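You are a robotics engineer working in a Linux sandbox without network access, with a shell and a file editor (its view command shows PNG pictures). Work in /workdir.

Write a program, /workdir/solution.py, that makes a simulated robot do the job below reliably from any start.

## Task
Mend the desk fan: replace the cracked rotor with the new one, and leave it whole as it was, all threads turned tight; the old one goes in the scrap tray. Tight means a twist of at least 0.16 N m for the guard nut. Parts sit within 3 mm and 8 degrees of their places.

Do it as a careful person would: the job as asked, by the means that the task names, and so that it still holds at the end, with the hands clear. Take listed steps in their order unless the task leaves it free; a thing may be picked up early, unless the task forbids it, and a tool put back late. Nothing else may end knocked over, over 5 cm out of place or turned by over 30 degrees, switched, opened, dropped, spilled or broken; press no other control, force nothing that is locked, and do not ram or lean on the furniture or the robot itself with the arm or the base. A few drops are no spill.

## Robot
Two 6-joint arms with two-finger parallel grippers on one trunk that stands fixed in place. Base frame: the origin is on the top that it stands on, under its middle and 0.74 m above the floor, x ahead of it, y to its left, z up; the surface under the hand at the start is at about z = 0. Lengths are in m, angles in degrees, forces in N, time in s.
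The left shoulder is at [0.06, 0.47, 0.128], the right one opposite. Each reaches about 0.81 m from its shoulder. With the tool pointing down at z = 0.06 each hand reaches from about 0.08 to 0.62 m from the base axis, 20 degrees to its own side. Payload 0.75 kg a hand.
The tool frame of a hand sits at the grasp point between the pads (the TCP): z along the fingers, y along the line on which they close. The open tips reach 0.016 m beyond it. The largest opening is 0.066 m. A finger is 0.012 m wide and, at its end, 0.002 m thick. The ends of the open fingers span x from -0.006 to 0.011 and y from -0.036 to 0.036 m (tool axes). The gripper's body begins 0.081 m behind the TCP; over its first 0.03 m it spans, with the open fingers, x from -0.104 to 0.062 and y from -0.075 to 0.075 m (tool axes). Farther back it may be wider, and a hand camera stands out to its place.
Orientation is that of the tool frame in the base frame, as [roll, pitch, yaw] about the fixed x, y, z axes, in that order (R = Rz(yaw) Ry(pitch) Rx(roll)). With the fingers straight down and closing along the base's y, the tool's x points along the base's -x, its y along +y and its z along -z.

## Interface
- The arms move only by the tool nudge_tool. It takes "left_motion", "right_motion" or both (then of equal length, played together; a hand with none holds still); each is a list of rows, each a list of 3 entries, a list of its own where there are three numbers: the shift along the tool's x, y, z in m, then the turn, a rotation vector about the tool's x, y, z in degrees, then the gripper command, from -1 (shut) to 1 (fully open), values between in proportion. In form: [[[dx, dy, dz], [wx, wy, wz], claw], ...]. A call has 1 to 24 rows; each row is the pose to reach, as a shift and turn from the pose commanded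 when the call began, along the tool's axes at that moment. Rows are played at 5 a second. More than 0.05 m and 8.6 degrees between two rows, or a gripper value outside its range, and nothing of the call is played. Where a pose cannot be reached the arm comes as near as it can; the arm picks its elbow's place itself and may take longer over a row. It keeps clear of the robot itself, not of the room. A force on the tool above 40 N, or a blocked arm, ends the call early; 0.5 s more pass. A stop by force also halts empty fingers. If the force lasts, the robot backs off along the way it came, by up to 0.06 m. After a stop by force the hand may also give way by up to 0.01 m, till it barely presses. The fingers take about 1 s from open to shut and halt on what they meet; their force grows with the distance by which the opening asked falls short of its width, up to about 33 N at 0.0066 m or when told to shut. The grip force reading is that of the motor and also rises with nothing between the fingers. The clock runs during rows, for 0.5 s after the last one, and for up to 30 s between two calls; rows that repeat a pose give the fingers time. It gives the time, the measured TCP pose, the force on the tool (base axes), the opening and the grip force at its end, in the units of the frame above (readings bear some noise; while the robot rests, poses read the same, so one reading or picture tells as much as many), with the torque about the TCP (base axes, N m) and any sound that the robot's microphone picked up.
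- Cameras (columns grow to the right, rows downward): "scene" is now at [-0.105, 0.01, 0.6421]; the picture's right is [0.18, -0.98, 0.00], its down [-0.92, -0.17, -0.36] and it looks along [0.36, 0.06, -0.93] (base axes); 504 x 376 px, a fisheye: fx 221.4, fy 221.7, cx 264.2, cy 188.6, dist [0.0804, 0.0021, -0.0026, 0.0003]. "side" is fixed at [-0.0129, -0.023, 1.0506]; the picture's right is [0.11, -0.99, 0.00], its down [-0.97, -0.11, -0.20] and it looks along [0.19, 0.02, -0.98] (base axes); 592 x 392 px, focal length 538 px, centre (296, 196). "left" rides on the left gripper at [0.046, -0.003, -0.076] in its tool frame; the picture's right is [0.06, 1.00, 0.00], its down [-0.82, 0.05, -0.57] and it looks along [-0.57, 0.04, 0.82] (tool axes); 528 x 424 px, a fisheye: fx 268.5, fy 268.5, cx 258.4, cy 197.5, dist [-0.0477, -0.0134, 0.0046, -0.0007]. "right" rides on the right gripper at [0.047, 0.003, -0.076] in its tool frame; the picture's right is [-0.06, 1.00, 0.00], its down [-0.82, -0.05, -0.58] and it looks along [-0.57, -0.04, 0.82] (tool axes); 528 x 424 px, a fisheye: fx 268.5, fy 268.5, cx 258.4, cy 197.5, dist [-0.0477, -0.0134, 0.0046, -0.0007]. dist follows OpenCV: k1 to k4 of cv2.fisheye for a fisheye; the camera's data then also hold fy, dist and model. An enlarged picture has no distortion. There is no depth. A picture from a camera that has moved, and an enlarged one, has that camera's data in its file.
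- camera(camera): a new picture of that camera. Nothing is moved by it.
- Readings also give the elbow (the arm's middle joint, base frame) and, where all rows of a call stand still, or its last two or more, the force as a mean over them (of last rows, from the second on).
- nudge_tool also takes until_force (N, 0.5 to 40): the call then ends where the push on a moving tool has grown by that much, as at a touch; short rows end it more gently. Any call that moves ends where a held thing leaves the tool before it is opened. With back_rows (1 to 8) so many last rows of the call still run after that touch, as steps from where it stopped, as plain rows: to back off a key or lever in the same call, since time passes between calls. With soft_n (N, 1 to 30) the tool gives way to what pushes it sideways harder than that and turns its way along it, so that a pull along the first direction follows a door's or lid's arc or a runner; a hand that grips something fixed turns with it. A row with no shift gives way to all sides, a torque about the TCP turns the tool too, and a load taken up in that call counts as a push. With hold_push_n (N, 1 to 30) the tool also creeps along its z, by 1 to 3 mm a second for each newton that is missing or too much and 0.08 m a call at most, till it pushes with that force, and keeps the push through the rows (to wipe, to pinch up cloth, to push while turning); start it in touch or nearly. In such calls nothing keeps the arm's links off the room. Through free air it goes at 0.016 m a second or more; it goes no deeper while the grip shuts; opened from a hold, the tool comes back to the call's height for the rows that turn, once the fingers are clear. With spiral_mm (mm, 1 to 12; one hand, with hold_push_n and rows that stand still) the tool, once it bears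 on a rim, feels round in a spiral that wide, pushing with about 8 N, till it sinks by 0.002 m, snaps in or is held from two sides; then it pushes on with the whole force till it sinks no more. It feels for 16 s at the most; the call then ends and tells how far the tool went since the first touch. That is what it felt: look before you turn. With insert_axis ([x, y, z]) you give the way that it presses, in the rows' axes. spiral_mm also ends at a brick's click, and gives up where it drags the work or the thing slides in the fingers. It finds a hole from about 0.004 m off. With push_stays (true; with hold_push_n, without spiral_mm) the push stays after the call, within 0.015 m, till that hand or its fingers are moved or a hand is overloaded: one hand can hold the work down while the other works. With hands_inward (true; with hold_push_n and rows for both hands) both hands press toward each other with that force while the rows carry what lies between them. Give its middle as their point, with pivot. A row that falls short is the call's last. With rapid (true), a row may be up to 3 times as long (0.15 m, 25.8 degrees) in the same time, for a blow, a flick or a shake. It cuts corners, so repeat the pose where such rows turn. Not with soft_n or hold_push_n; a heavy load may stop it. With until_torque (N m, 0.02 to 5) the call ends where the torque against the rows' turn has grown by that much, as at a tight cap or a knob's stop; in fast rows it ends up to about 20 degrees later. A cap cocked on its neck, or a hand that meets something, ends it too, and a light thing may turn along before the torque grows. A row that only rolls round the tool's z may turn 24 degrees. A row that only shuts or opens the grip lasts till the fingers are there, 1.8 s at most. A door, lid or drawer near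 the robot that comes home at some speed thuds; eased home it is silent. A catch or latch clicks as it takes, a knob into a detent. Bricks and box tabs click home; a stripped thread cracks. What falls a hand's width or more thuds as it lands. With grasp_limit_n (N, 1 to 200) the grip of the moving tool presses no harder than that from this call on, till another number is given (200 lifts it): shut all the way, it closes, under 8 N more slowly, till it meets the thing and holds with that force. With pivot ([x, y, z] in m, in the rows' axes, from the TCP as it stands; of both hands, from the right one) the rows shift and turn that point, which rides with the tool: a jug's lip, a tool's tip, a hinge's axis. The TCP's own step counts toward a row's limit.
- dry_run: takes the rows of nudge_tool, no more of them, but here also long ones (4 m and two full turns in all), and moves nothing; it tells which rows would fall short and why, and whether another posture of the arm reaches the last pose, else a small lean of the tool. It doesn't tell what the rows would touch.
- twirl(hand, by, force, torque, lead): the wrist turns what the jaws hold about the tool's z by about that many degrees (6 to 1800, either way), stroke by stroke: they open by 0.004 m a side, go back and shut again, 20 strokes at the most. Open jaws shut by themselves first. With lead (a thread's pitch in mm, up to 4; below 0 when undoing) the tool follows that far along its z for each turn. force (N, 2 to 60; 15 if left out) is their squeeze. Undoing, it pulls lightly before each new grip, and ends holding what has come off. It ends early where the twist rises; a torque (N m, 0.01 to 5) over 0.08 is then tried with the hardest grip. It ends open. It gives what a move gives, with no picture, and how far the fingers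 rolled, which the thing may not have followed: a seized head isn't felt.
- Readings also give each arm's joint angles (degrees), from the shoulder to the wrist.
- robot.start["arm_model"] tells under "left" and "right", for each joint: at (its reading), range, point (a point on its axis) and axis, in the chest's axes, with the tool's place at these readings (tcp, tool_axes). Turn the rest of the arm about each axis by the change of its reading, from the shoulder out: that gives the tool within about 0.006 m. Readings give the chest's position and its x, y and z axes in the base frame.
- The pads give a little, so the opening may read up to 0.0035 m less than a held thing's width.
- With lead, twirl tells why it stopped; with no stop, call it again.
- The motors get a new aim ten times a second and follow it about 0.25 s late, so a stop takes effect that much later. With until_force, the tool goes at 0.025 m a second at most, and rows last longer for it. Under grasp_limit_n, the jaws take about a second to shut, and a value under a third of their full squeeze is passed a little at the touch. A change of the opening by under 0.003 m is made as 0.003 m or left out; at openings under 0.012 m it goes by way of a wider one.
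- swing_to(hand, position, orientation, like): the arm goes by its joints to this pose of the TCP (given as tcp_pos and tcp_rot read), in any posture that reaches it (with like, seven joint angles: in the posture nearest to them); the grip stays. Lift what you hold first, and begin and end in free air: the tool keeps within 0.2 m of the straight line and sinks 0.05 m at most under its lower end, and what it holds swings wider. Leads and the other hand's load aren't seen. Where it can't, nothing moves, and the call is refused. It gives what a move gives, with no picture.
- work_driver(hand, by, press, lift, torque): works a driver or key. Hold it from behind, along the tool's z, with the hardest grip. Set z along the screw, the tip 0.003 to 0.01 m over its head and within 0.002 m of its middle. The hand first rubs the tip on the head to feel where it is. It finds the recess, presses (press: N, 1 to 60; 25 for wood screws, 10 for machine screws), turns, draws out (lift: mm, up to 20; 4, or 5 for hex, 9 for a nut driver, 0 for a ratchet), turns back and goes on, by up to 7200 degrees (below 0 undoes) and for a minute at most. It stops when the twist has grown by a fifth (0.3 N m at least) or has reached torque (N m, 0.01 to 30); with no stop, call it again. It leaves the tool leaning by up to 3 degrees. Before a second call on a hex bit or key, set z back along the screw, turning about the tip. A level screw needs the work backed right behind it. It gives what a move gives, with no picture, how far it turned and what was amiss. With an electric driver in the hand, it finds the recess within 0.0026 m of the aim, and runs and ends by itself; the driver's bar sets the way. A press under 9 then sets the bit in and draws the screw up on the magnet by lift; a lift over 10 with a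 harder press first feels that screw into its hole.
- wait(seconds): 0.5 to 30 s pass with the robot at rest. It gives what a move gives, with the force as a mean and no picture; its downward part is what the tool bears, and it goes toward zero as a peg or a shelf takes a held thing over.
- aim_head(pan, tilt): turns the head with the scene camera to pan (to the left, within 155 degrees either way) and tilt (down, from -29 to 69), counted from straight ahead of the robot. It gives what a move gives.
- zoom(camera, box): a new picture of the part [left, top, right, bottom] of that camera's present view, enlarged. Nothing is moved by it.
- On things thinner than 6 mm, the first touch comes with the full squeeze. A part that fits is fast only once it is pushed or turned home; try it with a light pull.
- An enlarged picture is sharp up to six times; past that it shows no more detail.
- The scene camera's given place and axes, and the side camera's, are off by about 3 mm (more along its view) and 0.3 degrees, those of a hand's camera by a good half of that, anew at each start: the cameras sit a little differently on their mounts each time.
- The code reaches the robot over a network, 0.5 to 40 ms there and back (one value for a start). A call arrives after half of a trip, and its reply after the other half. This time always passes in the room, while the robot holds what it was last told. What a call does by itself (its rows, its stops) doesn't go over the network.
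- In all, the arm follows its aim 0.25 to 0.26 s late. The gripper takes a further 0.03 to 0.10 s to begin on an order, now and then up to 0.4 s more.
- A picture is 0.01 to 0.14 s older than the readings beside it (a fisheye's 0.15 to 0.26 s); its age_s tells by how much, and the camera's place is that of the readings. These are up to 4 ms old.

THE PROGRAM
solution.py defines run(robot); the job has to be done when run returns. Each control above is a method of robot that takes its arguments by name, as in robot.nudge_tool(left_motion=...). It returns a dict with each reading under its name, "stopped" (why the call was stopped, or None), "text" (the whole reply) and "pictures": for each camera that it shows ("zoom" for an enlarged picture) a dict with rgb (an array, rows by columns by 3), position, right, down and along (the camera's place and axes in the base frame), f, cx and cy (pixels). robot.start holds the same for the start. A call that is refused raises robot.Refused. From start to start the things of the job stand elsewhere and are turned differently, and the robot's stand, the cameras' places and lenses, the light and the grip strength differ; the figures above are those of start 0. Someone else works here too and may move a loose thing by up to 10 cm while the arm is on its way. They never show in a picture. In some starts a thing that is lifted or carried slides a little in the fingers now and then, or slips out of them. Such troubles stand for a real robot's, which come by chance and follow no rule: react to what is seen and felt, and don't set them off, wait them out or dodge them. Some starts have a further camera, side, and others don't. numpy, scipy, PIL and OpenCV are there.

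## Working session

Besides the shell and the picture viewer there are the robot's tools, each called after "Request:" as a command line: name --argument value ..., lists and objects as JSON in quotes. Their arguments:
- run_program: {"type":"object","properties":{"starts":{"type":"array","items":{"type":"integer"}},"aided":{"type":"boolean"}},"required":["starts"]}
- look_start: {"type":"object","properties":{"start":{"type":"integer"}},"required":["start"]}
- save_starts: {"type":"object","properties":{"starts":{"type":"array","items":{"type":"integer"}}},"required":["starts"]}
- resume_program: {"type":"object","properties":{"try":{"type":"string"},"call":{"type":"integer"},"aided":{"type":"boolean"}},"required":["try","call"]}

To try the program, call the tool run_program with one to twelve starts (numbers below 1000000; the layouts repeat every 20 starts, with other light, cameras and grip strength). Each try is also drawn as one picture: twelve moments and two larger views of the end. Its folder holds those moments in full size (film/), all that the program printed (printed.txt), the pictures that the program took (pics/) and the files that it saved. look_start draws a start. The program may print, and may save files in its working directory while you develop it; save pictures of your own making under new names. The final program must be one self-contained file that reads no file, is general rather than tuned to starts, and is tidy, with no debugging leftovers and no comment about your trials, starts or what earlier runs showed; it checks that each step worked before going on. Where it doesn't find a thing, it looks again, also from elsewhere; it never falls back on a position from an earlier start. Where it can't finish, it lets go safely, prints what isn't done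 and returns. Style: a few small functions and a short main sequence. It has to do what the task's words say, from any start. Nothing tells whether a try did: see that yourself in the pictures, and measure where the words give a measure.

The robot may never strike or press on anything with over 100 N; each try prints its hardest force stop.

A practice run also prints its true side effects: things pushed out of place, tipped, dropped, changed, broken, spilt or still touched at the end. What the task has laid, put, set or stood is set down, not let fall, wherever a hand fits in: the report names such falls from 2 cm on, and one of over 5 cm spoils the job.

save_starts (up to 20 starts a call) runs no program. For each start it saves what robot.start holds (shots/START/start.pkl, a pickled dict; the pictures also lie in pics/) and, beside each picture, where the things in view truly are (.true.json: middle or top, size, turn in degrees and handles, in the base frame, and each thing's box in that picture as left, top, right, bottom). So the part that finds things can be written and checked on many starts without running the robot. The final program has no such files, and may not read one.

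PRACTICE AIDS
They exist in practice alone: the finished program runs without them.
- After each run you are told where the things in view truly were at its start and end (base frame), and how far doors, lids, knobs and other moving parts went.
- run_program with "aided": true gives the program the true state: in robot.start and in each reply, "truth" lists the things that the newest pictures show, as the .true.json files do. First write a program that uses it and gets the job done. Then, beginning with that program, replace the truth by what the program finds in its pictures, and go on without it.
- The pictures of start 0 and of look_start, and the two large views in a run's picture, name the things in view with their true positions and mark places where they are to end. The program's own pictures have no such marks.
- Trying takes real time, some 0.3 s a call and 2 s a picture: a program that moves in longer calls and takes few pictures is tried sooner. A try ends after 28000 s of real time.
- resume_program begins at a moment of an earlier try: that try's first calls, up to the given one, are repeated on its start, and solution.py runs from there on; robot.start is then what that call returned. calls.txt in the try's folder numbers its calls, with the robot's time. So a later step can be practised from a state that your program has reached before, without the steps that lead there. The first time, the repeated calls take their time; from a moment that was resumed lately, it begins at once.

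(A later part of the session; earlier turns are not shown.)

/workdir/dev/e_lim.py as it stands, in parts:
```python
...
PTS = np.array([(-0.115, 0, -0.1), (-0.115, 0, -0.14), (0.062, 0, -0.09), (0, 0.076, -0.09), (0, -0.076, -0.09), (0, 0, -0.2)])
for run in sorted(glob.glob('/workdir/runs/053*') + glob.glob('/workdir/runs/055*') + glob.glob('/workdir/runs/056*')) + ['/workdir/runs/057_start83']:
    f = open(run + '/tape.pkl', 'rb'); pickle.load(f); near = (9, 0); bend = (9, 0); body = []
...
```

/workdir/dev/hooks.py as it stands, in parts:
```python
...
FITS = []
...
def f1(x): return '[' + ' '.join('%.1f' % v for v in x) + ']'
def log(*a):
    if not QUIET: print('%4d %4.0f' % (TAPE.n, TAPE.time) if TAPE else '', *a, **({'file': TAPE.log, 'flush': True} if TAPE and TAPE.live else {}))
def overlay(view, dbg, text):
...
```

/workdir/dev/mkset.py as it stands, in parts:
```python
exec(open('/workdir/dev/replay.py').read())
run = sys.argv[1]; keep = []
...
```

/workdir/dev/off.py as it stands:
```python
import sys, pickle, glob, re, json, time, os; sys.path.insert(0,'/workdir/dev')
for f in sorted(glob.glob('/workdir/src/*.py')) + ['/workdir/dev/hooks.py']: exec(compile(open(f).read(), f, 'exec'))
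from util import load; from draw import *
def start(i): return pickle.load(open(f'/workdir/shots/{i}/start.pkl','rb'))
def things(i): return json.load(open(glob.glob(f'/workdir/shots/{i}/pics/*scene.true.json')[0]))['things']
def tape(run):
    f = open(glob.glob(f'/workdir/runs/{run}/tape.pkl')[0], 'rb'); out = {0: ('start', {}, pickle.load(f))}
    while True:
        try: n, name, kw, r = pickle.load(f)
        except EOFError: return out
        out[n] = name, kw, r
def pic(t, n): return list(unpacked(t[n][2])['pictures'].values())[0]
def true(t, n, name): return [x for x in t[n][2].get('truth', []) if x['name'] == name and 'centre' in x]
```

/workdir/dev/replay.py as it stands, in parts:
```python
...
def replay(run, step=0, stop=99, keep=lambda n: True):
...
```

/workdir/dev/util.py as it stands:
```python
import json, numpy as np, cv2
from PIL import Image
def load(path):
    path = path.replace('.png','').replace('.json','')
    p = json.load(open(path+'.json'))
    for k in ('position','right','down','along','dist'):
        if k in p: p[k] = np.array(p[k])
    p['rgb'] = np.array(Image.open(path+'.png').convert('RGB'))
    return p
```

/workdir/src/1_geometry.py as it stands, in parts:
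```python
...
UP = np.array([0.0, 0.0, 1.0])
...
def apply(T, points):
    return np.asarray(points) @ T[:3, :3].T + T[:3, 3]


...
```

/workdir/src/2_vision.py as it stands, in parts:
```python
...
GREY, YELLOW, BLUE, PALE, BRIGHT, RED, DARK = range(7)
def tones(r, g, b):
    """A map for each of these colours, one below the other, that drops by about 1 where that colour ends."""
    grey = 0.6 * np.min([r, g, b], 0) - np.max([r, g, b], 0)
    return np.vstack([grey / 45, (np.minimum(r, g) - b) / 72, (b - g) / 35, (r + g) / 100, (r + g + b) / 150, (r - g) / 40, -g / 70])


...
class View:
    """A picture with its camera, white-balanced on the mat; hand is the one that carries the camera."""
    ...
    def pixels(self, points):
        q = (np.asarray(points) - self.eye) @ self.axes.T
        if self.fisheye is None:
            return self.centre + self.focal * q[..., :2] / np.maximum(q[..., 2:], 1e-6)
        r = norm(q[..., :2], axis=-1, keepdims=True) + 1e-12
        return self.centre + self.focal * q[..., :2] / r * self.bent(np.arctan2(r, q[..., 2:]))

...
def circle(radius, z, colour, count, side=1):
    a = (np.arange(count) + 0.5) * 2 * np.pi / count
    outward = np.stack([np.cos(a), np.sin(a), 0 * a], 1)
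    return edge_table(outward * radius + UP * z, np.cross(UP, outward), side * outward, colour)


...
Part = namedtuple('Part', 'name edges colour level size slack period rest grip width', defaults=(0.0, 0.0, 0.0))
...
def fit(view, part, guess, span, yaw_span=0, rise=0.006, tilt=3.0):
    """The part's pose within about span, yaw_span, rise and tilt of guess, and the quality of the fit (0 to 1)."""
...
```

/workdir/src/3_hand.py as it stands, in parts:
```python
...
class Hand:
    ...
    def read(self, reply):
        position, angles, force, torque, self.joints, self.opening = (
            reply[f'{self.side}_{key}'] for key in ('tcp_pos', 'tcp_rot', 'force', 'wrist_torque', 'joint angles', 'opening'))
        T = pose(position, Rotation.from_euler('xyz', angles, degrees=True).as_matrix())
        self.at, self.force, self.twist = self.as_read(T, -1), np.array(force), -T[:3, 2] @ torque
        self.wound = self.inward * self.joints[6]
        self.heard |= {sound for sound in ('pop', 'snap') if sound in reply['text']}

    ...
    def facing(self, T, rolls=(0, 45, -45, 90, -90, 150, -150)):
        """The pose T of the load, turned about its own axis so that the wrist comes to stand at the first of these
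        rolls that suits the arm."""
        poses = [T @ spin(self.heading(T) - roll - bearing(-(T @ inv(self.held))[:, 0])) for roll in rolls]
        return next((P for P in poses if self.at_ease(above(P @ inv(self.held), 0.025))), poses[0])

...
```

View /workdir/runs/059_start92/film.png

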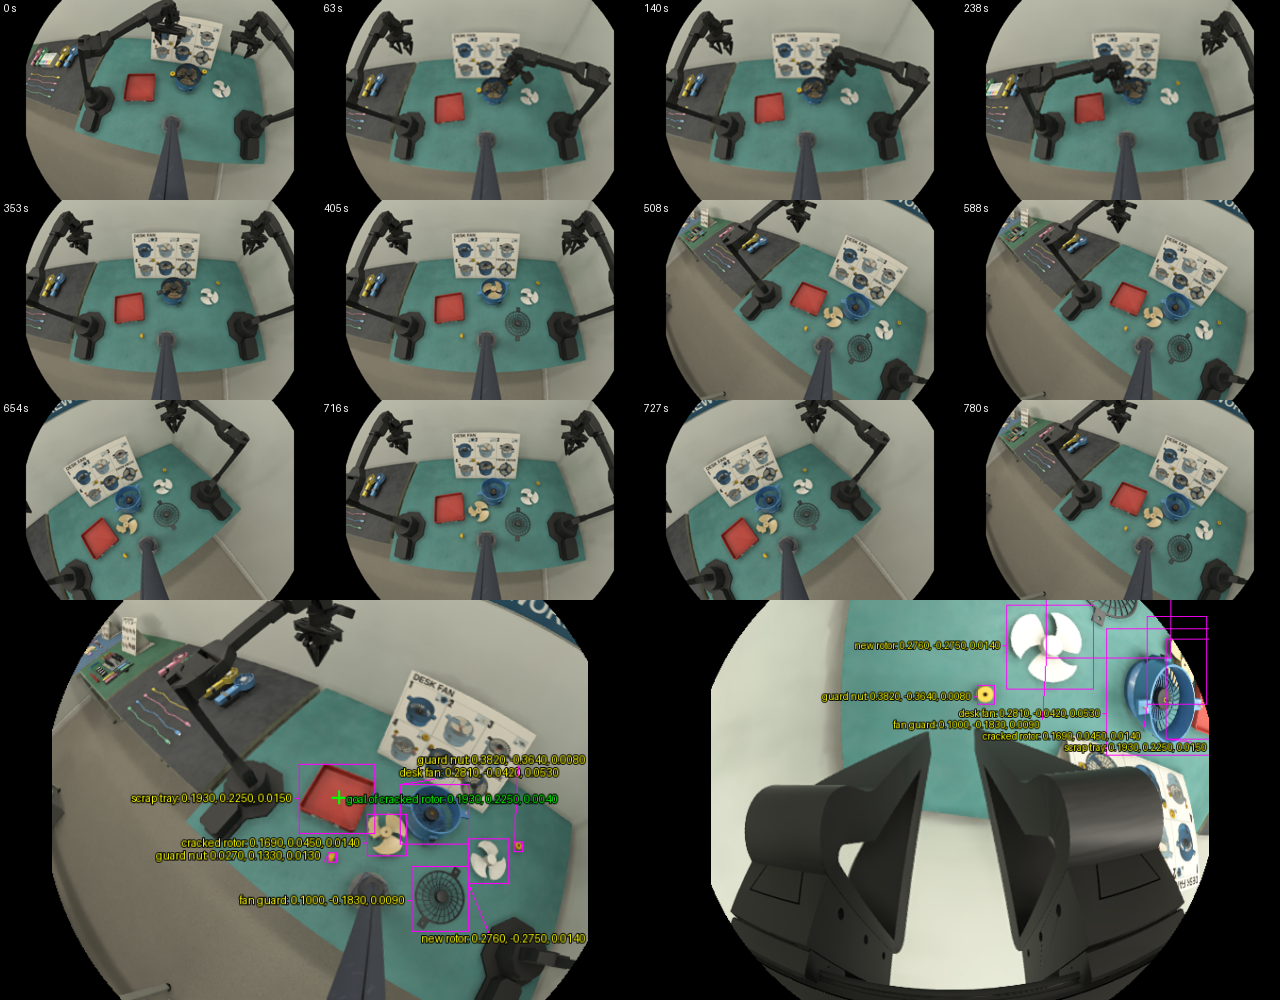

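```bash
cd /workdir && sed -n 322,352p runs/059_start96/log.txt | cut -c1-220; cat dev/tp.py; timeout 200 python3 dev/tp.py 059_start96 right 655 677 | cut -c1-220
```

```text
 633  899   settle 2 [-0.5 0.3 -1.5 -0.2 0.1 0.1] bias [-0.4 1.1 1.1 0.2 0.0 0.0]
 634  899   fit nut r q 0.98 n 64 d [0.0 -0.1 1.1 0.0 0.0 -0.0] sd [0.2 0.2 0.6 0.1 0.1 0.1] at [167.3 -96.9 1.2] y-90 t0.0 TRUE [165.0 -95.0 8.0] y-61.0 t0
 635  901   settle 1 [-0.0 -0.2 -1.0 -0.1 0.0 0.0] bias [-0.4 1.0 0.4 0.1 0.0 0.1]
 639  905   fit nut r q 0.87 n 45 d [-0.4 -0.1 -0.3 -0.0 0.0 0.0] sd [0.2 0.3 0.5 0.1 0.1 0.1] at [168.9 -90.5 23.8] y-90 t3.3 TRUE [166.0 -89.0 31.0] y-61.0 t3
 641  910   fit nut r q 0.84 n 45 d [0.2 0.1 -0.2 -0.0 -0.0 -0.0] sd [0.3 0.2 0.5 0.1 0.1 0.1] at [376.0 -44.9 157.2] y173 t2.1 TRUE [375.0 -44.0 164.0] y-152.0 t3
 641  910   fit fan r q 0.73 n 126 d [-3.0 1.0 -1.4 0.8 0.5 1.1] sd [0.4 0.2 1.5 0.5 0.5 0.2] at [373.5 -44.1 97.6] y-67 t0.9 TRUE [339.0 39.0 53.0] y-68.0 t0
 641  910   tilt right [-0.3 0.4 0.0]
 643  915   settle 2 [1.1 -0.4 1.2 -0.0 -0.1 -0.0] bias [1.1 -0.1 3.7 0.3 -0.2 -0.1]
 644  915   fit nut r q 1.00 n 45 d [-0.1 -0.1 0.1 0.0 -0.0 -0.0] sd [0.3 0.2 0.5 0.1 0.1 0.1] at [373.1 -44.9 132.5] y174 t0.1 TRUE [372.0 -44.0 140.0] y-151.0 t1
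 644  915   fit fan r q 0.71 n 84 d [-0.4 0.7 -0.0 0.2 -0.1 0.3] sd [0.4 0.2 1.3 0.4 0.7 0.2] at [373.9 -44.5 97.5] y-67 t0.2 TRUE [339.0 39.0 53.0] y-68.0 t0
 645  917   settle 1 [0.2 0.0 -0.7 0.2 -0.1 0.3] bias [1.3 -0.1 3.2 0.4 -0.3 0.1]
 646  917   fit nut r q 1.00 n 45 d [0.1 0.1 -0.1 0.0 -0.0 -0.0] sd [0.3 0.2 0.5 0.1 0.1 0.1] at [373.7 -44.5 119.1] y174 t0.1 TRUE [373.0 -43.0 126.0] y-151.0 t1
 646  917   fit fan r q 0.78 n 60 d [-0.3 0.4 0.7 -0.2 -0.0 0.1] sd [0.4 0.3 1.3 0.5 0.8 0.2] at [373.6 -44.1 98.2] y-66 t0.1 TRUE [339.0 39.0 53.0] y-68.0 t0
 650  924   settle 2 [-0.4 0.8 1.4 0.1 -0.1 0.0] bias [0.1 1.5 5.2 0.5 -0.4 0.1]
 651  924   fit nut r q 0.95 n 44 d [0.2 -0.0 -0.2 -0.0 -0.0 -0.0] sd [0.2 0.2 0.5 0.1 0.1 0.1] at [374.0 -45.0 110.6] y11 t0.1 TRUE [372.0 -45.0 118.0] y45.0 t1
 651  924   fit fan r q 0.69 n 55 d [-0.1 0.4 -0.2 -0.0 -0.0 -0.8] sd [0.3 0.3 0.7 0.3 0.3 0.3] at [373.4 -43.7 98.1] y-67 t0.2 TRUE [339.0 39.0 53.0] y-68.0 t0
 653  929   settle 2 [0.6 -0.2 1.4 0.1 -0.1 0.1] bias [0.5 0.8 4.3 0.4 -0.2 -0.1]
 654  930     sink [2.0] [371.2 -44.9 128.6] [-10.9 -16.7  -2.5]
 655  931     sink [0.1] [371.2 -44.8 128.5] [-13.  -16.5   1.6]
 656  931   fit nut r q 1.00 n 44 d [-0.0 -0.0 0.0 -0.0 0.0 -0.0] sd [0.2 0.2 0.5 0.1 0.1 0.1] at [372.5 -44.0 105.6] y10 t0.5 TRUE [370.0 -44.0 113.0] y44.0 t1
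 656  931   gap 1.5
 657  931   fit nut r q 1.00 n 44 d [-0.0 0.0 -0.0 -0.0 0.0 -0.0] sd [0.2 0.2 0.5 0.1 0.1 0.1] at [372.5 -44.0 105.6] y10 t0.5 TRUE [370.0 -44.0 113.0] y44.0 t1
 657  931   fit fan r q 0.70 n 50 d [0.4 -0.0 -0.1 -0.2 -0.2 0.3] sd [0.2 0.3 0.3 0.2 0.2 0.4] at [373.8 -43.7 98.9] y-67 t0.5 TRUE [339.0 39.0 53.0] y-68.0 t0
 657  931   misfit [-1.3 -0.1 0.7] [-13.  -16.5   1.6]
 658  931     true [('k fan', [0.339, 0.039, 0.053], -68.0, 0), ('d nut', [0.37, -0.044, 0.113], 44.0, 1)]
 667  949   fit nut r q 0.95 n 60 d [2.0 0.9 2.2 -0.0 0.0 -0.0] sd [0.3 0.1 0.5 0.1 0.1 0.1] at [377.0 -44.0 105.8] y13 t0.0 TRUE [374.0 -43.0 113.0] y75.0 t3
 669  954   settle 2 [0.1 0.6 1.2 0.3 -0.1 0.1] bias [1.3 1.0 4.9 0.5 -0.3 -0.0]
 671  960   stroke 280 j7 139.9 twist 0.07 [378.7 -45.5 126.1] 0.0247 [-4.4 -8.7  1.3]
 675  967   !! nudge_tool ['heard: thud']
 677  968   fit nut r q 0.16 n 55 d [-3.3 3.3 0.1 -0.0 -0.0 0.0] sd [1.3 0.7 3.7 0.1 0.1 0.1] at [375.9 -42.9 104.2] y13 t0.0 TRUE [512.0 -79.0 13.0] y3.0 t90
 677  968 TROUBLE doing up the right nut the nut is not where it was
"""tp.py RUN side a b: readings of calls a..b"""
import sys, pickle, numpy as np
run, side, a, b = sys.argv[1], sys.argv[2], int(sys.argv[3]), int(sys.argv[4])
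f = open(f'/workdir/runs/{run}/tape.pkl', 'rb'); pickle.load(f)
while True:
    try: n, name, kw, r = pickle.load(f)
    except EOFError: break
    if n > b: break
    if n < a: continue
    rows = kw.get(side + '_motion')
    if r['pictures']: print(n, name, kw, [p.get('age_s') for p in r['pictures'].values()]); continue
    print(n, name, len(rows) if rows else '-', rows and (np.round(np.array(rows[-1][0]) * 1000, 1).tolist(), np.round(rows[-1][1], 1).tolist(), round(rows[-1][2], 2)), *(r.get(side + '_' + k) for k in ('tcp_pos', 'tcp_rot', 'force', 'wrist_torque', 'opening', 'finger_force')), 'j7', r.get(side + '_joint angles', [0])[-1], (r['stopped'] or '')[:60])
655 nudge_tool 2 ([0.0, -0.0, 4.0], [-0.1, -0.4, -0.0], -1.0) [0.3712, -0.0448, 0.1285] [179.2, 0.5, 38.7] [-13.0, -16.5, 1.6] [0.3, -0.16, -0.02] 0.0247 33.2 j7 -164.7 
656 camera {'camera': 'right'} [0.23]
657 camera {'camera': 'right'} [0.221]
658 camera {'camera': 'right'} [0.227]
659 nudge_tool 3 ([-0.4, 0.0, 4.4], [-0.1, -0.5, -0.0], -1.0) [0.3713, -0.0447, 0.1285] [179.2, 0.5, 38.7] [-9.8, -12.0, 7.1] [0.2, -0.23, 0.0] 0.0247 33.1 j7 -164.7 
660 nudge_tool 24 ([1.2, 0.1, 0.5], [0.0, 0.0, -171.0], -1.0) [0.3736, -0.0424, 0.1284] [-179.3, -0.1, -149.6] [3.4, 5.0, 14.9] [-0.27, 0.09, 0.07] 0.0247 33.0 j7 23.5 
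661 nudge_tool 18 ([1.1, -0.4, 0.4], [-0.0, -0.0, 141.7], -1.0) [0.3749, -0.0442, 0.128] [179.5, 0.4, 68.0] [11.5, 12.3, 19.3] [-0.28, 0.3, 0.02] 0.0247 33.1 j7 165.7 
662 nudge_tool 3 ([1.8, 2.8, -10.4], [-0.3, 1.4, 0.0], -1.0) [0.3748, -0.0442, 0.128] [179.5, 0.4, 67.9] [-7.7, -9.0, 0.3] [0.2, -0.25, 0.04] 0.0247 33.0 j7 165.8 
663 nudge_tool 2 ([-0.0, 0.0, 0.0], [0.0, -0.0, -0.0], 0.14) [0.375, -0.0449, 0.1261] [179.4, 0.5, 67.9] [9.4, 12.5, 4.5] [-0.3, 0.14, -0.02] 0.0376 0.1 j7 165.8 
664 nudge_tool 2 ([-0.7, 0.1, -23.1], [-0.6, 2.4, 0.0], 0.14) [0.3744, -0.0453, 0.1273] [179.6, 0.7, 67.8] [-0.5, 1.0, -5.5] [0.19, -0.24, 0.0] 0.0376 0.0 j7 165.8 
665 nudge_tool 14 ([-0.0, 0.0, 0.0], [0.0, -0.0, 54.2], 0.14) [0.3751, -0.045, 0.1312] [179.4, -0.3, 12.9] [9.1, 10.6, -0.4] [-0.14, 0.26, 0.0] 0.0376 0.0 j7 -139.2 
666 nudge_tool 2 ([0.0, 0.0, 0.0], [0.0, -0.0, -0.0], 0.14) [0.3751, -0.045, 0.1314] [179.4, -0.3, 13.2] [8.5, 10.1, 0.3] [-0.16, 0.22, -0.04] 0.0376 0.0 j7 -139.5 
667 camera {'camera': 'right'} [0.219]
668 nudge_tool 8 ([0.7, 0.4, 22.9], [-1.5, -2.1, 0.6], 0.14) [0.375, -0.0439, 0.1287] [179.7, 0.1, 13.2] [1.4, 2.2, 5.9] [-0.33, 0.1, -0.03] 0.0376 0.1 j7 -139.6 
669 nudge_tool 8 ([0.7, 0.4, 0.3], [-0.1, 0.0, 0.0], 0.14) [0.376, -0.0448, 0.1271] [179.2, 0.2, 13.1] [-2.5, -3.1, 2.5] [-0.19, 0.25, -0.01] 0.0376 0.0 j7 -139.6 
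670 nudge_tool 2 ([0.0, 0.0, 0.0], [0.0, 0.0, 0.0], -1.0) [0.3761, -0.0446, 0.1261] [179.1, 0.3, 13.1] [-13.1, -17.6, 0.6] [0.28, -0.06, 0.04] 0.0247 33.5 j7 -139.6 
671 nudge_tool 24 ([0.0, -0.0, 0.8], [0.0, -0.0, -80.0], -1.0) [0.3787, -0.0455, 0.1261] [-180.0, 0.8, 93.3] [-4.4, -8.7, 1.3] [0.16, -0.02, 0.07] 0.0247 32.5 j7 139.9 
672 nudge_tool 2 ([-1.0, 2.6, 0.6], [-0.0, -0.1, -0.2], -1.0) [0.3788, -0.0454, 0.1261] [180.0, 0.8, 93.1] [-13.9, -18.1, -0.6] [0.27, -0.18, -0.04] 0.0247 33.4 j7 140.1 
673 nudge_tool 2 ([0.0, 0.0, 0.0], [-0.0, 0.0, -0.0], 0.14) [0.3792, -0.0462, 0.1266] [179.8, 1.0, 93.1] [-6.1, -8.2, -4.0] [0.27, -0.14, 0.02] 0.0376 0.0 j7 140.1 
674 nudge_tool 2 ([-0.6, -0.3, -23.2], [-1.6, 1.9, 0.0], 0.14) [0.3788, -0.0459, 0.1281] [179.9, 0.9, 93.1] [-1.7, -2.6, -6.5] [0.16, -0.28, -0.04] 0.0376 0.0 j7 140.1 
675 nudge_tool 13 ([0.0, 0.0, 0.0], [0.0, -0.0, 79.9], 0.14) [0.3784, -0.046, 0.1285] [179.3, 0.0, 13.1] [-0.7, -1.6, -7.2] [0.17, -0.24, -0.02] 0.0376 0.1 j7 -139.9 
676 nudge_tool 2 ([-0.0, 0.0, 0.0], [0.0, 0.0, -0.0], 0.14) [0.3785, -0.0458, 0.1297] [179.3, 0.0, 13.2] [-1.7, -2.3, -6.3] [0.21, -0.24, -0.02] 0.0376 0.1 j7 -140.0 
677 camera {'camera': 'right'} [0.221]
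```

```bash
cd /workdir && cat > dev/e_miss.py <<'EOF'
import glob, re, sys
import numpy as np
n = bad = 0
for d in sorted(glob.glob('/workdir/runs/05*') + glob.glob('/workdir/runs/06*') + glob.glob('/workdir/runs/048*')):
    try: L = open(d + '/log.txt').read().split('\n')
    except Exception: continue
    step = 0; out = []
    for i, l in enumerate(L):
        if '==== step' in l: step = int(l.split('step')[1].split()[0])
        if step in (6, 7) and 'misfit' in l:
            m = l.split('misfit')[1].split(']')[0][2:]
            true = ''
            if ' true ' in L[i + 1]:
                t = eval(L[i + 1].split(' true ')[1]); fan = [x for x in t if x[0] == 'k fan']; nut = [x for x in t if x[0] == 'd nut']
                if fan and nut:
                    a = np.radians(fan[0][2]); s = np.array(fan[0][1][:2]) + (1 if step == 6 else -1) * .09 * np.array([np.cos(a), np.sin(a)])
                    true = '%.1f' % (1000 * np.linalg.norm(np.array(nut[0][1][:2]) - s))
            nxt = next((x for x in L[i + 2:] if any(k in x for k in ('misfit', 'TROUBLE', 'undone', ' gap '))), '')
            res = 'redo' if 'misfit' in nxt or ' gap ' in nxt else 'BAD ' + nxt.split('nut', 1)[1][:30] if 'TROUBLE' in nxt else 'u%.0f' % float(nxt.split()[-1]) if nxt else '?'
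            out.append('%.1f/%s:%s' % (np.linalg.norm(np.array(m.split()[:2], float)), true, res))
            n += res != 'redo'; bad += 'BAD' in res
    if out: print(d[-11:], *out)
print(n, bad)
EOF
python3 dev/e_miss.py
```

```text
048_start15 0.5/0.4:u-24 0.4/0.3:u-28
048_start17 0.5/0.3:u-39 0.1/0.9:u-70
048_start18 1.5/0.4:redo 0.7/0.4:u-63 1.4/1.1:u-30
050_start14 1.1/0.6:u2 0.5/0.7:u-10
050_start15 1.3/0.2:u7 1.2/0.8:u2
050_start16 0.1/1.3:u-4 2.0/0.9:redo 1.3/3.2:u-92
050_start17 1.6/0.5:redo 1.0/2.6:BAD  stopped in row 13 (right hand 1.9/3.0:redo 1.8/3.0:redo 1.8/3.0:redo 1.7/3.0:BAD  the nut does not go on 1.0/0.7:u4
/050_start5 1.4/0.8:u-12 2.2/2.2:redo 1.1/0.7:u4
/051_start0 0.3/0.4:u7 0.1/0.8:u-14
/051_start1 0.8/0.2:u6 1.9/0.8:redo 1.8/1.2:redo 1.7/0.6:redo 1.7/0.6:BAD  the nut does not go on
051_start10 1.0/0.4:u-5 1.0/1.0:u2
051_start17 0.2/0.4:u11 0.5/0.2:u5
/051_start2 1.2/0.1:u-3 0.8/0.7:u7
/051_start6 1.5/0.9:redo 0.9/0.7:u-1 0.7/1.1:u-2
052_start19 1.5/0.3:u13 1.1/0.4:u4
/052_start3 0.6/0.5:u6 0.4/0.7:u10
/052_start4 1.4/2.4:BAD  the nut is not where it was
/052_start7 1.1/1.1:u2 0.6/0.3:u5
/052_start8 0.4/0.3:u4 1.2/0.2:u2
053_start21 0.4/0.4:u7 0.6/0.6:u2
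053_start24 1.9/0.4:redo 0.9/0.7:u-2 1.2/0.7:u2
053_start25 1.6/0.5:redo 4.4/4.2:redo 0.7/0.5:u4 0.5/0.5:u6
053_start29 0.7/0.5:u11 1.7/1.2:redo 1.5/0.9:u9
053_start31 0.7/0.3:u16 0.9/0.8:u9
053_start32 0.3/0.6:u11 0.7/0.5:u11
053_start33 0.4/0.3:u11 0.8/1.0:u4
053_start34 0.3/1.0:u2 0.7/0.9:u7
053_start35 0.5/0.1:u12 0.6/0.1:u8
053_start36 1.0/0.9:u1 0.4/0.2:u-11
053_start38 1.9/0.1:redo 0.7/0.1:u-5 1.3/0.3:u1
053_start41 0.9/0.4:u1 0.8/0.5:u2
055_start44 1.4/0.9:u16 1.4/1.0:u-7
055_start47 1.0/0.4:u8 0.9/0.9:u19
055_start50 0.4/0.3:u2
055_start57 1.3/0.7:u2
056_start60 1.0/0.4:u6 1.0/0.3:u5
056_start61 1.0/0.8:u-1 0.8/0.9:u4
056_start62 1.0/0.3:u10
056_start65 1.4/0.3:u9 1.2/0.9:u5
056_start67 1.2/:u7 1.1/1.4:BAD  the nut has missed its thread 1.8/0.4:redo 0.6/2.5:u-110
056_start70 3.7/4.2:redo 1.3/0.8:u3 0.7/0.5:u-0
057_start83 1.7/0.2:redo 1.3/0.2:u-16
057_start84 1.3/0.7:u-5
057_start88 0.6/0.3:u-2 0.8/0.9:u-4
057_start89 1.3/1.0:u10
057_start91 0.9/0.2:u8 0.5/0.9:u16
057_start92 0.4/0.9:u8 1.0/0.3:u4
058_start84 1.4/0.5:u-1 0.5/0.5:u-5
058_start88 1.2/:u7 0.6/0.4:u15
058_start89 1.1/0.7:u1 0.4/0.1:u5
058_start91 0.6/0.9:u15 0.6/0.9:u8
059_start93 1.1/0.9:u6 0.9/0.4:u12
059_start94 1.6/0.4:redo 1.8/0.9:u-3 0.4/0.1:u12
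059_start96 1.3/2.8:BAD  the nut is not where it was 1.1/1.1:u4 1.2/0.5:u2
104 6
```

```bash
cd /workdir && grep -n " rel " runs/059_start96/log.txt runs/058*/log.txt runs/056_start67/log.txt | cut -c1-120; cat > /tmp/p1.py <<'EOF'
exec(open('/workdir/dev/off.py').read())
t = tape('059_start96')
ims = []
for n in (641, 644, 646, 651, 657, 667):
    im = pic(t, n)['rgb']
    ims.append(cv2.resize(im[110:330, 150:370], None, fx=2.4, fy=2.4, interpolation=cv2.INTER_CUBIC))
cv2.imwrite('/tmp/m.png', np.vstack([np.hstack(ims[:3]), np.hstack(ims[3:])])[..., ::-1])
EOF
timeout 200 python3 /tmp/p1.py
```

```text
runs/059_start96/log.txt:299: 582  827   rel [0.2 -0.8 1.2 0.4 0.2 0.0] [ 5.3 -9.  13.7]
runs/059_start96/log.txt:301: 590  835   rel [1.2 0.6 1.1 -0.1 0.5 0.1]
runs/058_start84/log.txt:267: 490  680   rel [0.4 0.7 1.0 -0.3 0.4 0.3] [ 3.1  4.  11.3]
runs/058_start84/log.txt:269: 498  688   rel [-1.2 1.2 0.8 -0.1 0.1 -0.1]
runs/058_start88/log.txt:252: 469  675   rel [0.2 -1.4 0.8 0.3 0.0 0.0] [ 3.7 -8.1 17.5]
runs/058_start88/log.txt:254: 476  682   rel [1.2 0.3 1.3 -0.0 0.2 0.1]
runs/058_start89/log.txt:247: 463  686   rel [-0.0 0.6 0.7 0.2 0.0 0.3] [ 7.1 13.2 14.9]
runs/058_start89/log.txt:249: 471  694   rel [-1.3 0.5 1.0 -0.0 0.2 -0.1]
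runs/058_start91/log.txt:287: 525  767   rel [0.2 0.0 2.1 -0.7 0.2 0.0] [-3.2 -9.1  4.9]
runs/058_start91/log.txt:289: 533  774   rel [0.3 0.4 1.3 -0.1 0.2 0.4]
runs/056_start67/log.txt:248: 473  704   rel [0.4 0.4 1.0 0.2 -0.0 0.2] [ 4.8 10.1 20.4]
runs/056_start67/log.txt:250: 481  712   rel [-1.0 0.7 0.8 -0.1 0.4 -0.1]
```

View /tmp/m.png

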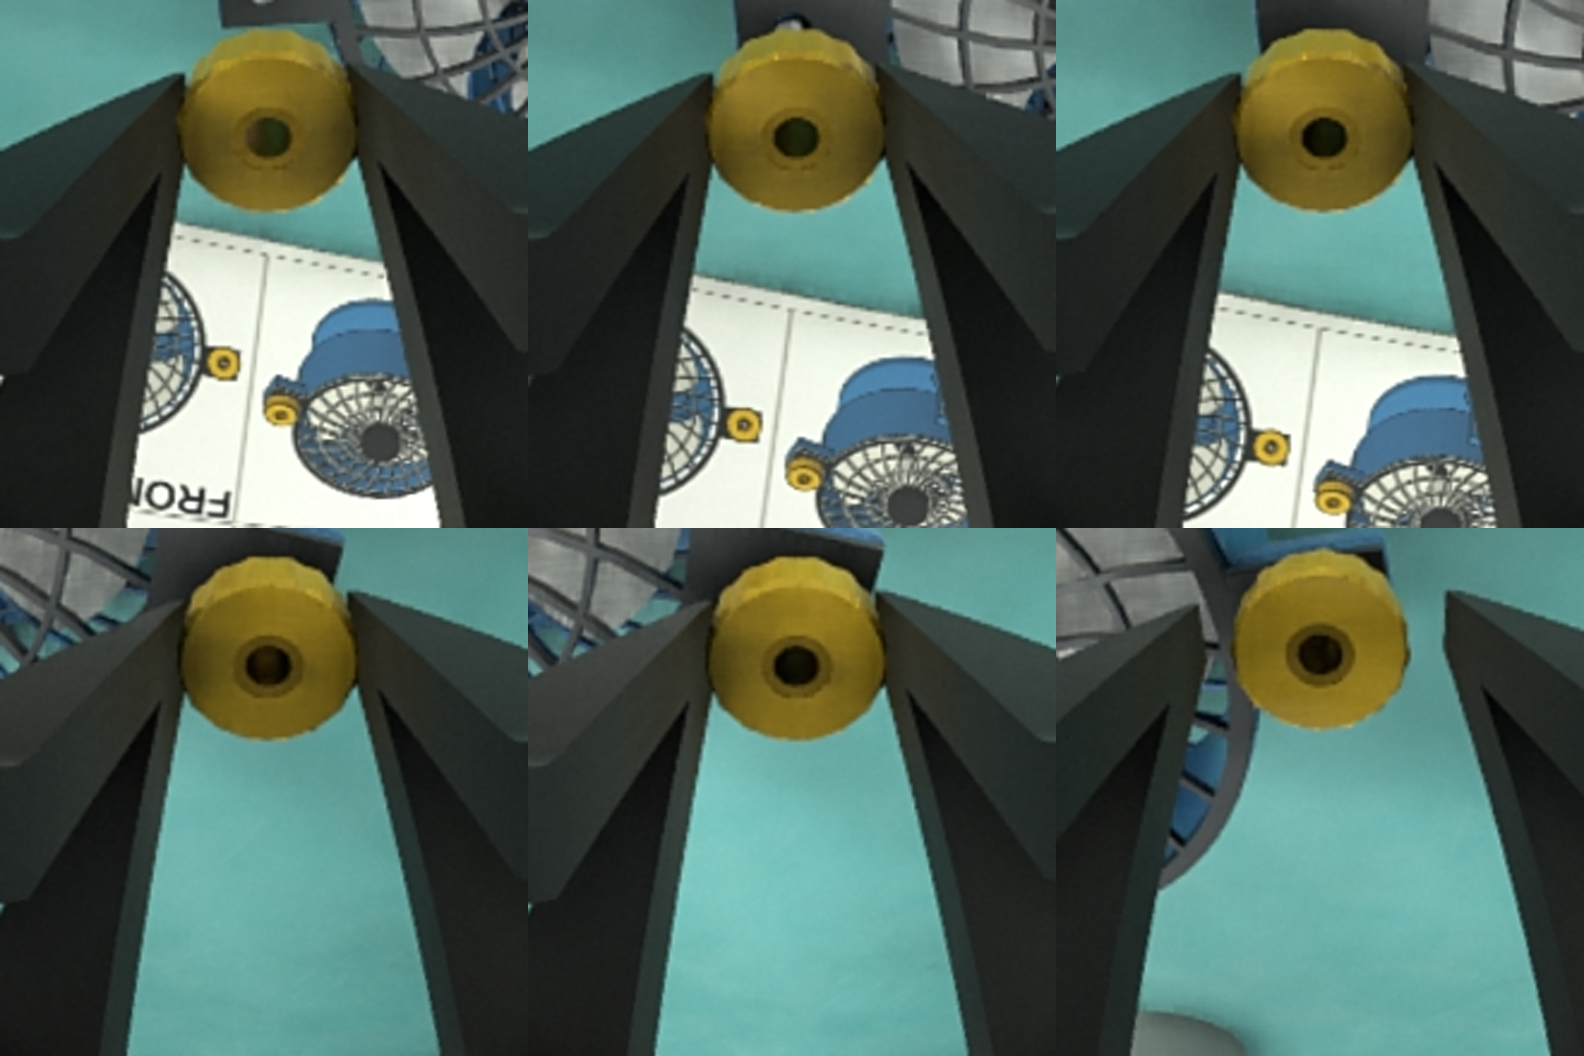

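```bash
cd /workdir && cat > dev/e_stud.py <<'EOF'
exec(open('/workdir/dev/off.py').read())
from e_studpic import *
EOF
cat dev/e_studpic.py | head -30; cat dev/replay.py; cat > /tmp/p2.py <<'EOF'
import glob, pickle, cv2, numpy as np, re, sys
ims = []
for run in ['059_start96', '059_start94', '059_start93', '058_start84', '058_start88', '058_start89', '058_start91', '056_start67', '052_start4', '050_start17', '051_start1', '053_start38']:
    L = open(f'/workdir/runs/{run}/log.txt').read().split('\n'); step = 0; ns = []
    for i, l in enumerate(L):
        if '==== step' in l: step = int(l.split('step')[1].split()[0])
        if step in (6, 7) and ' tilt ' in l and 'fit nut' in L[i - 2] and L[i - 2].split()[0] == l.split()[0]: ns.append(int(l.split()[0]))
    f = open(f'/workdir/runs/{run}/tape.pkl', 'rb'); pickle.load(f)
    while True:
        try: n, name, kw, r = pickle.load(f)
        except EOFError: break
        if n in ns[:2]:
            im = cv2.imdecode(list(r['pictures'].values())[0]['rgb'], 1)
            im = cv2.resize(im[60:140, 220:300], None, fx=3.3, fy=3.3, interpolation=cv2.INTER_CUBIC); cv2.putText(im, f'{run[-7:]} {n}', (3, 15), 0, .5, (255, 0, 255), 1); ims.append(im)
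ims += [0 * ims[0]] * (-len(ims) % 6)
cv2.imwrite('/tmp/m.png', np.vstack([np.hstack(ims[i:i + 6]) for i in range(0, len(ims), 6)])[..., ::-1])
EOF
timeout 300 python3 /tmp/p2.py
```

```text
exec(open('/workdir/dev/off.py').read())
def pics(run, ns):
    f = open(f'/workdir/runs/{run}/tape.pkl', 'rb'); pickle.load(f)
    while True:
        try: n, name, kw, r = pickle.load(f)
        except EOFError: return
        if n in ns and r["pictures"]: yield n, list(unpacked(r)['pictures'].values())[0]
if __name__ == '__main__':
    rows = []
    for run in ('051_start1', '051_start0', '051_start6', '051_start17', '051_start10', '051_start2'):
        L = open(f'/workdir/runs/{run}/log.txt').read().split('==== step 6')[1].split('\n'); ns = []
        for a, b, c in zip(L, L[1:], L[2:]):
            if 'fit nut' in a and 'fit fan' in b and a.split()[0] == b.split()[0]: ns.append((int(a.split()[0]), float(a.split('at [')[1].split(']')[0].split()[2])))
        ns = [n for n, z in ns if z > 123][:5]
        row = [cv2.resize(p['rgb'][60:180, 195:315], None, fx=3, fy=3, interpolation=cv2.INTER_CUBIC) for n, p in pics(run, ns)]
        rows.append(np.hstack((row + [row[0] * 0] * 5)[:5]))
    cv2.imwrite('/workdir/tmp_m.png', np.vstack(rows[:4])[..., ::-1])
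"""replay(run, step, stop): runs that try's own solution.py on its tape from a step on; gives the fit calls (n, view, part, guess, args, T, q, truth) that keep(n) wants."""
exec(open('/workdir/dev/off.py').read())
def replay(run, step=0, stop=99, keep=lambda n: True):
    ns = {'__name__': 'old', 'print': lambda *a, **k: None}; calls = []
    exec(compile(open(f'/workdir/runs/{run}/solution.py').read(), 'old', 'exec'), ns)
    file = open(f'/workdir/runs/{run}/tape.pkl', 'rb'); first = pickle.load(file)
    class Fake:
        live = False; time = 0; truth = []; aided = 'truth' in first
        class Refused(Exception): pass
        def __init__(s): s.start = unpacked(first); s.n = 0
        def __getattr__(s, name):
            def call(**kw):
                s.n += 1
                try:
                    while True:
                        n, nm, _, r = pickle.load(file)
                        if n == s.n: break
                except EOFError: raise SystemExit
                if nm != name: raise SystemExit
                r = unpacked(r)
                if r['pictures']: s.truth = r.get('truth') or []
                return r
            return call
    ns['TAPE'] = f = Fake(); ns['QUIET'] = True; ns['log_fit'] = lambda *a: None; ns['STOP_AT'] = stop
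    if step: ns['RESUME'] = run, step
    old = ns['fit']
    def fit(view, part, guess, *a, **k):
        T, q = old(view, part, guess, *a, **k)
        if keep(f.n): calls.append((f.n, view, part, guess, a, T, q, f.truth))
        return T, q
    ns['fit'] = fit
    try: ns['_run'](f)
    except (SystemExit, ns['Trouble']): pass
    return calls
```

View /tmp/m.png

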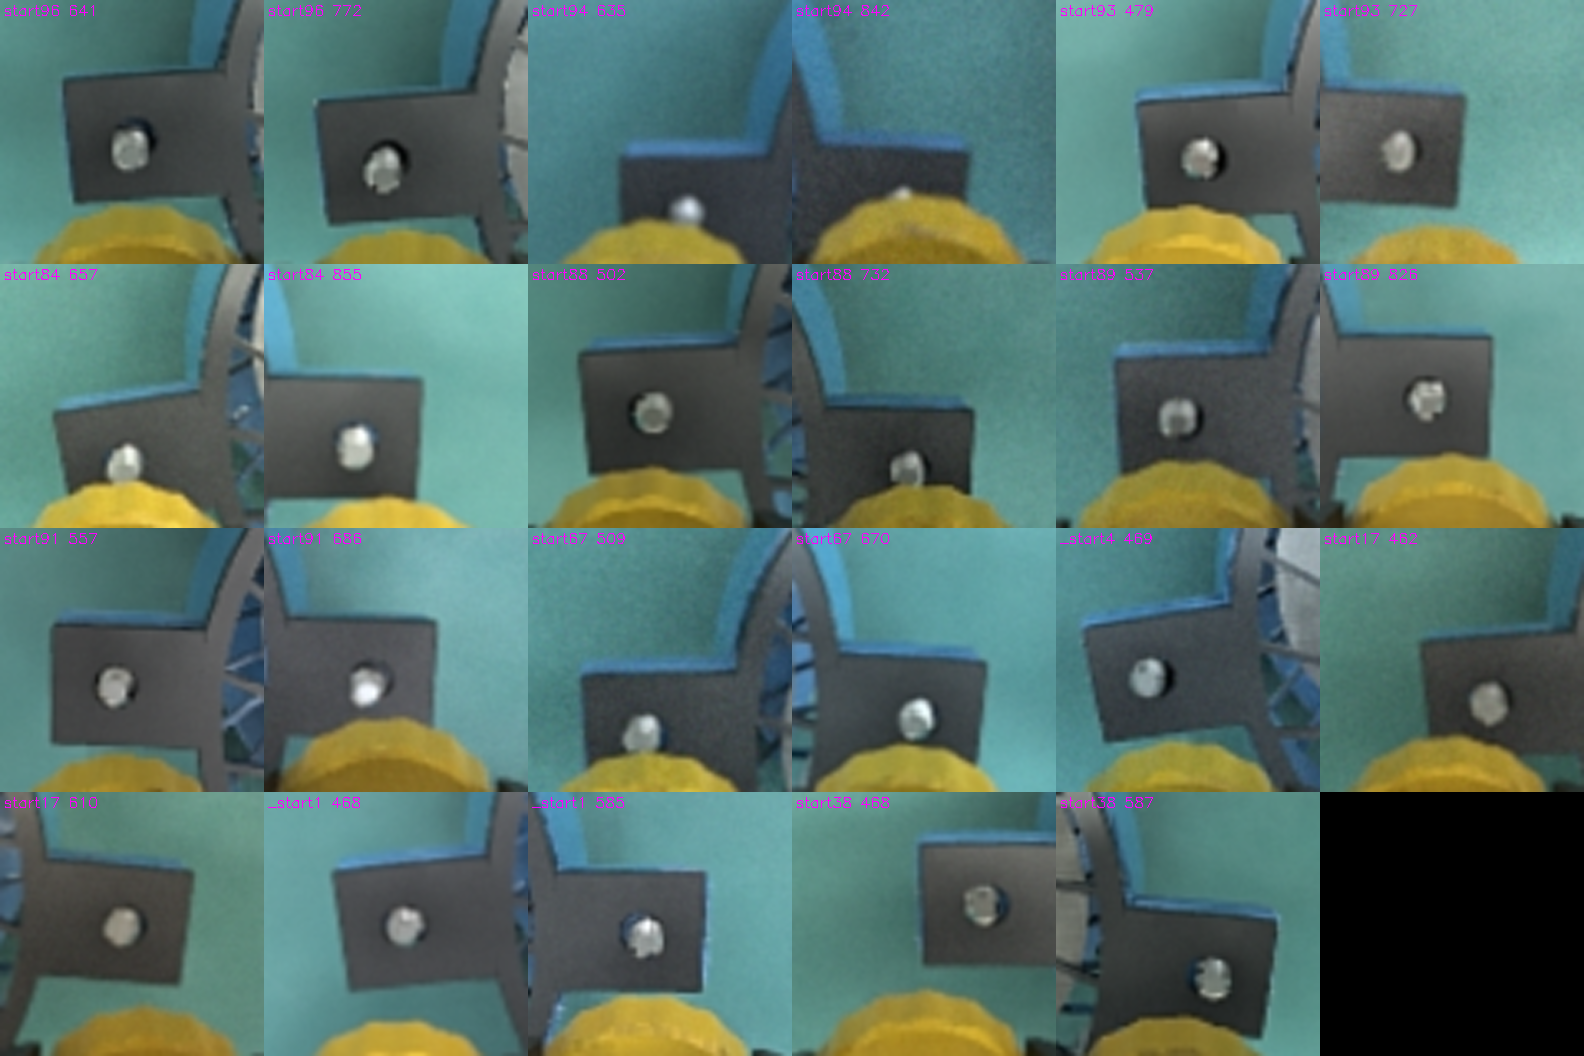

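```bash
cd /workdir && cat > dev/e_stud.py <<'EOF'
exec(open('/workdir/dev/replay.py').read())
out = []
runs = [d.split('/')[-1] for d in sorted(glob.glob('/workdir/runs/053*') + glob.glob('/workdir/runs/055*'))] + ['050_start16', '050_start17', '051_start1', '052_start4', '059_start96', '059_start94', '059_start93', '056_start67', '056_start65']
for run in runs:
    if not os.path.exists(f'/workdir/runs/{run}/state6.pkl'): continue
    L = open(f'/workdir/runs/{run}/log.txt').read().split('\n'); step = 0; ns = {}
    for i, l in enumerate(L):
        if '==== step' in l: step = int(l.split('step')[1].split()[0])
        if step in (6, 7) and ' tilt ' in l and 'fit nut' in L[i - 2] and L[i - 2].split()[0] == l.split()[0]: last = int(l.split()[0]); ns[last] = [step, []]
        if step in (6, 7) and 'misfit' in l: ns[last][1].append(np.array(l.split('misfit')[1].split(']')[0][2:].split(), float))
    try: calls = replay(run, 6, 8, lambda n: n in ns)
    except Exception as e: print(run, 'err', repr(e)[:80]); continue
    got = 0
    for n, view, part, guess, a, T, q, truth in calls:
        if part.name == 'fan':
            d = dict(vars(view)); d['hand'] = True; d['rgb'] = None
            out.append((run, n, *ns[n], d, T)); got += 1
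    print(run, len(ns), got, flush=True)
pickle.dump(out, open('/tmp/studs.pkl', 'wb'))
EOF
timeout 570 python3 dev/e_stud.py
```

```text
053_start21 2 2
053_start24 2 2
053_start25 2 2
053_start29 2 2
053_start31 2 2
053_start32 2 2
053_start33 2 2
053_start34 2 2
053_start35 2 2
053_start36 2 2
053_start38 2 2
053_start41 2 2
055_start44 2 2
055_start47 2 2
055_start50 1 1
055_start57 2 2
050_start16 2 2
050_start17 3 3
051_start1 2 2
052_start4 1 1
059_start96 3 1
059_start94 2 0
059_start93 2 1
056_start67 3 1
056_start65 2 2
```

```bash
cd /workdir && cat > dev/e_stud2.py <<'EOF'
exec(open('/workdir/dev/off.py').read())
QUIET = True
data = pickle.load(open('/tmp/studs.pkl', 'rb'))
R, TOP = float(sys.argv[1]), float(sys.argv[2])
def stud_edges(eye):
    rims = np.vstack([circle(R, z, BRIGHT, 32) for z in (0, TOP)]); ends = np.repeat([-1, 1], 32)
    return rims[facing(rims, eye) != (ends > 0)]
ST = Part('stud', stud_edges, None, 0, 0.006, 0, 0)
rows = []; ims = []
for run, n, step, mis, d, T in data:
    v = View.__new__(View); vars(v).update(d)
    v.rgb = np.repeat(v.tones[4 * 424:5 * 424, :, None] * 50, 3, 2)
    S_, q = fit(v, ST, T, 0.002, 0, 0.0001)
    rel = (inv(T) @ S_)[:3, 3] * 1000
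    clear = apply(inv(v.tool), T[:3, 3] + UP * TOP); slope = np.degrees(np.arctan2(0.047 - clear[0], clear[2] + .076))
    print(run, n, step, 'q %.2f' % q, 'ang %.0f' % slope, f1(rel[:2]), '|', *[f1(m[:2]) for m in mis])
    if slope < 17.5 and mis: rows.append((*rel[:2], *mis[-1][:2], q))
    im = overlay(v, FITS[-1][3], ''); u, w = (v.pixels(T[:3, 3] + UP * .003) * 2).astype(int)
    ims.append(cv2.resize(im[w - 24:w + 24, u - 24:u + 24], None, fx=3, fy=3))
rows = np.array(rows); print(rows.mean(0), rows.std(0), 'diff', (rows[:, 2:4] - rows[:, :2]).mean(0), (rows[:, 2:4] - rows[:, :2]).std(0))
ims += [0 * ims[0]] * (-len(ims) % 10)
cv2.imwrite('/tmp/m.png', np.vstack([np.hstack(ims[i:i + 10]) for i in range(0, len(ims), 10)])[..., ::-1])
EOF
timeout 300 python3 dev/e_stud2.py 0.003 0.006
```

```text
Traceback (most recent call last):
  File "/workdir/dev/e_stud2.py", line 13, in <module>
    S_, q = fit(v, ST, T, 0.002, 0, 0.0001)
            ~~~^^^^^^^^^^^^^^^^^^^^^^^^^^^^
  File "/workdir/src/2_vision.py", line 336, in fit
    log_fit(view, part, guess, fits, spread)  #DEV
    ~~~~~~~^^^^^^^^^^^^^^^^^^^^^^^^^^^^^^^^^
  File "/workdir/dev/hooks.py", line 37, in log_fit
    log('  fit', part.name, view.hand.side[0] if view.hand else 'S', 'q %.2f' % q, 'n', len(DEBUG.get('uv', [])), 'd', f1(offset(T, guess) * K6), 'sd', f1(DEBUG.get('sd', np.zeros(6)) * K6), 'at', f1(T[:3, 3] * 1000), 'y%.0f t%.1f' % (bearing(T[:, 0]), tilt_of(T)), true)
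                            ^^^^^^^^^^^^^^
AttributeError: 'bool' object has no attribute 'side'
```

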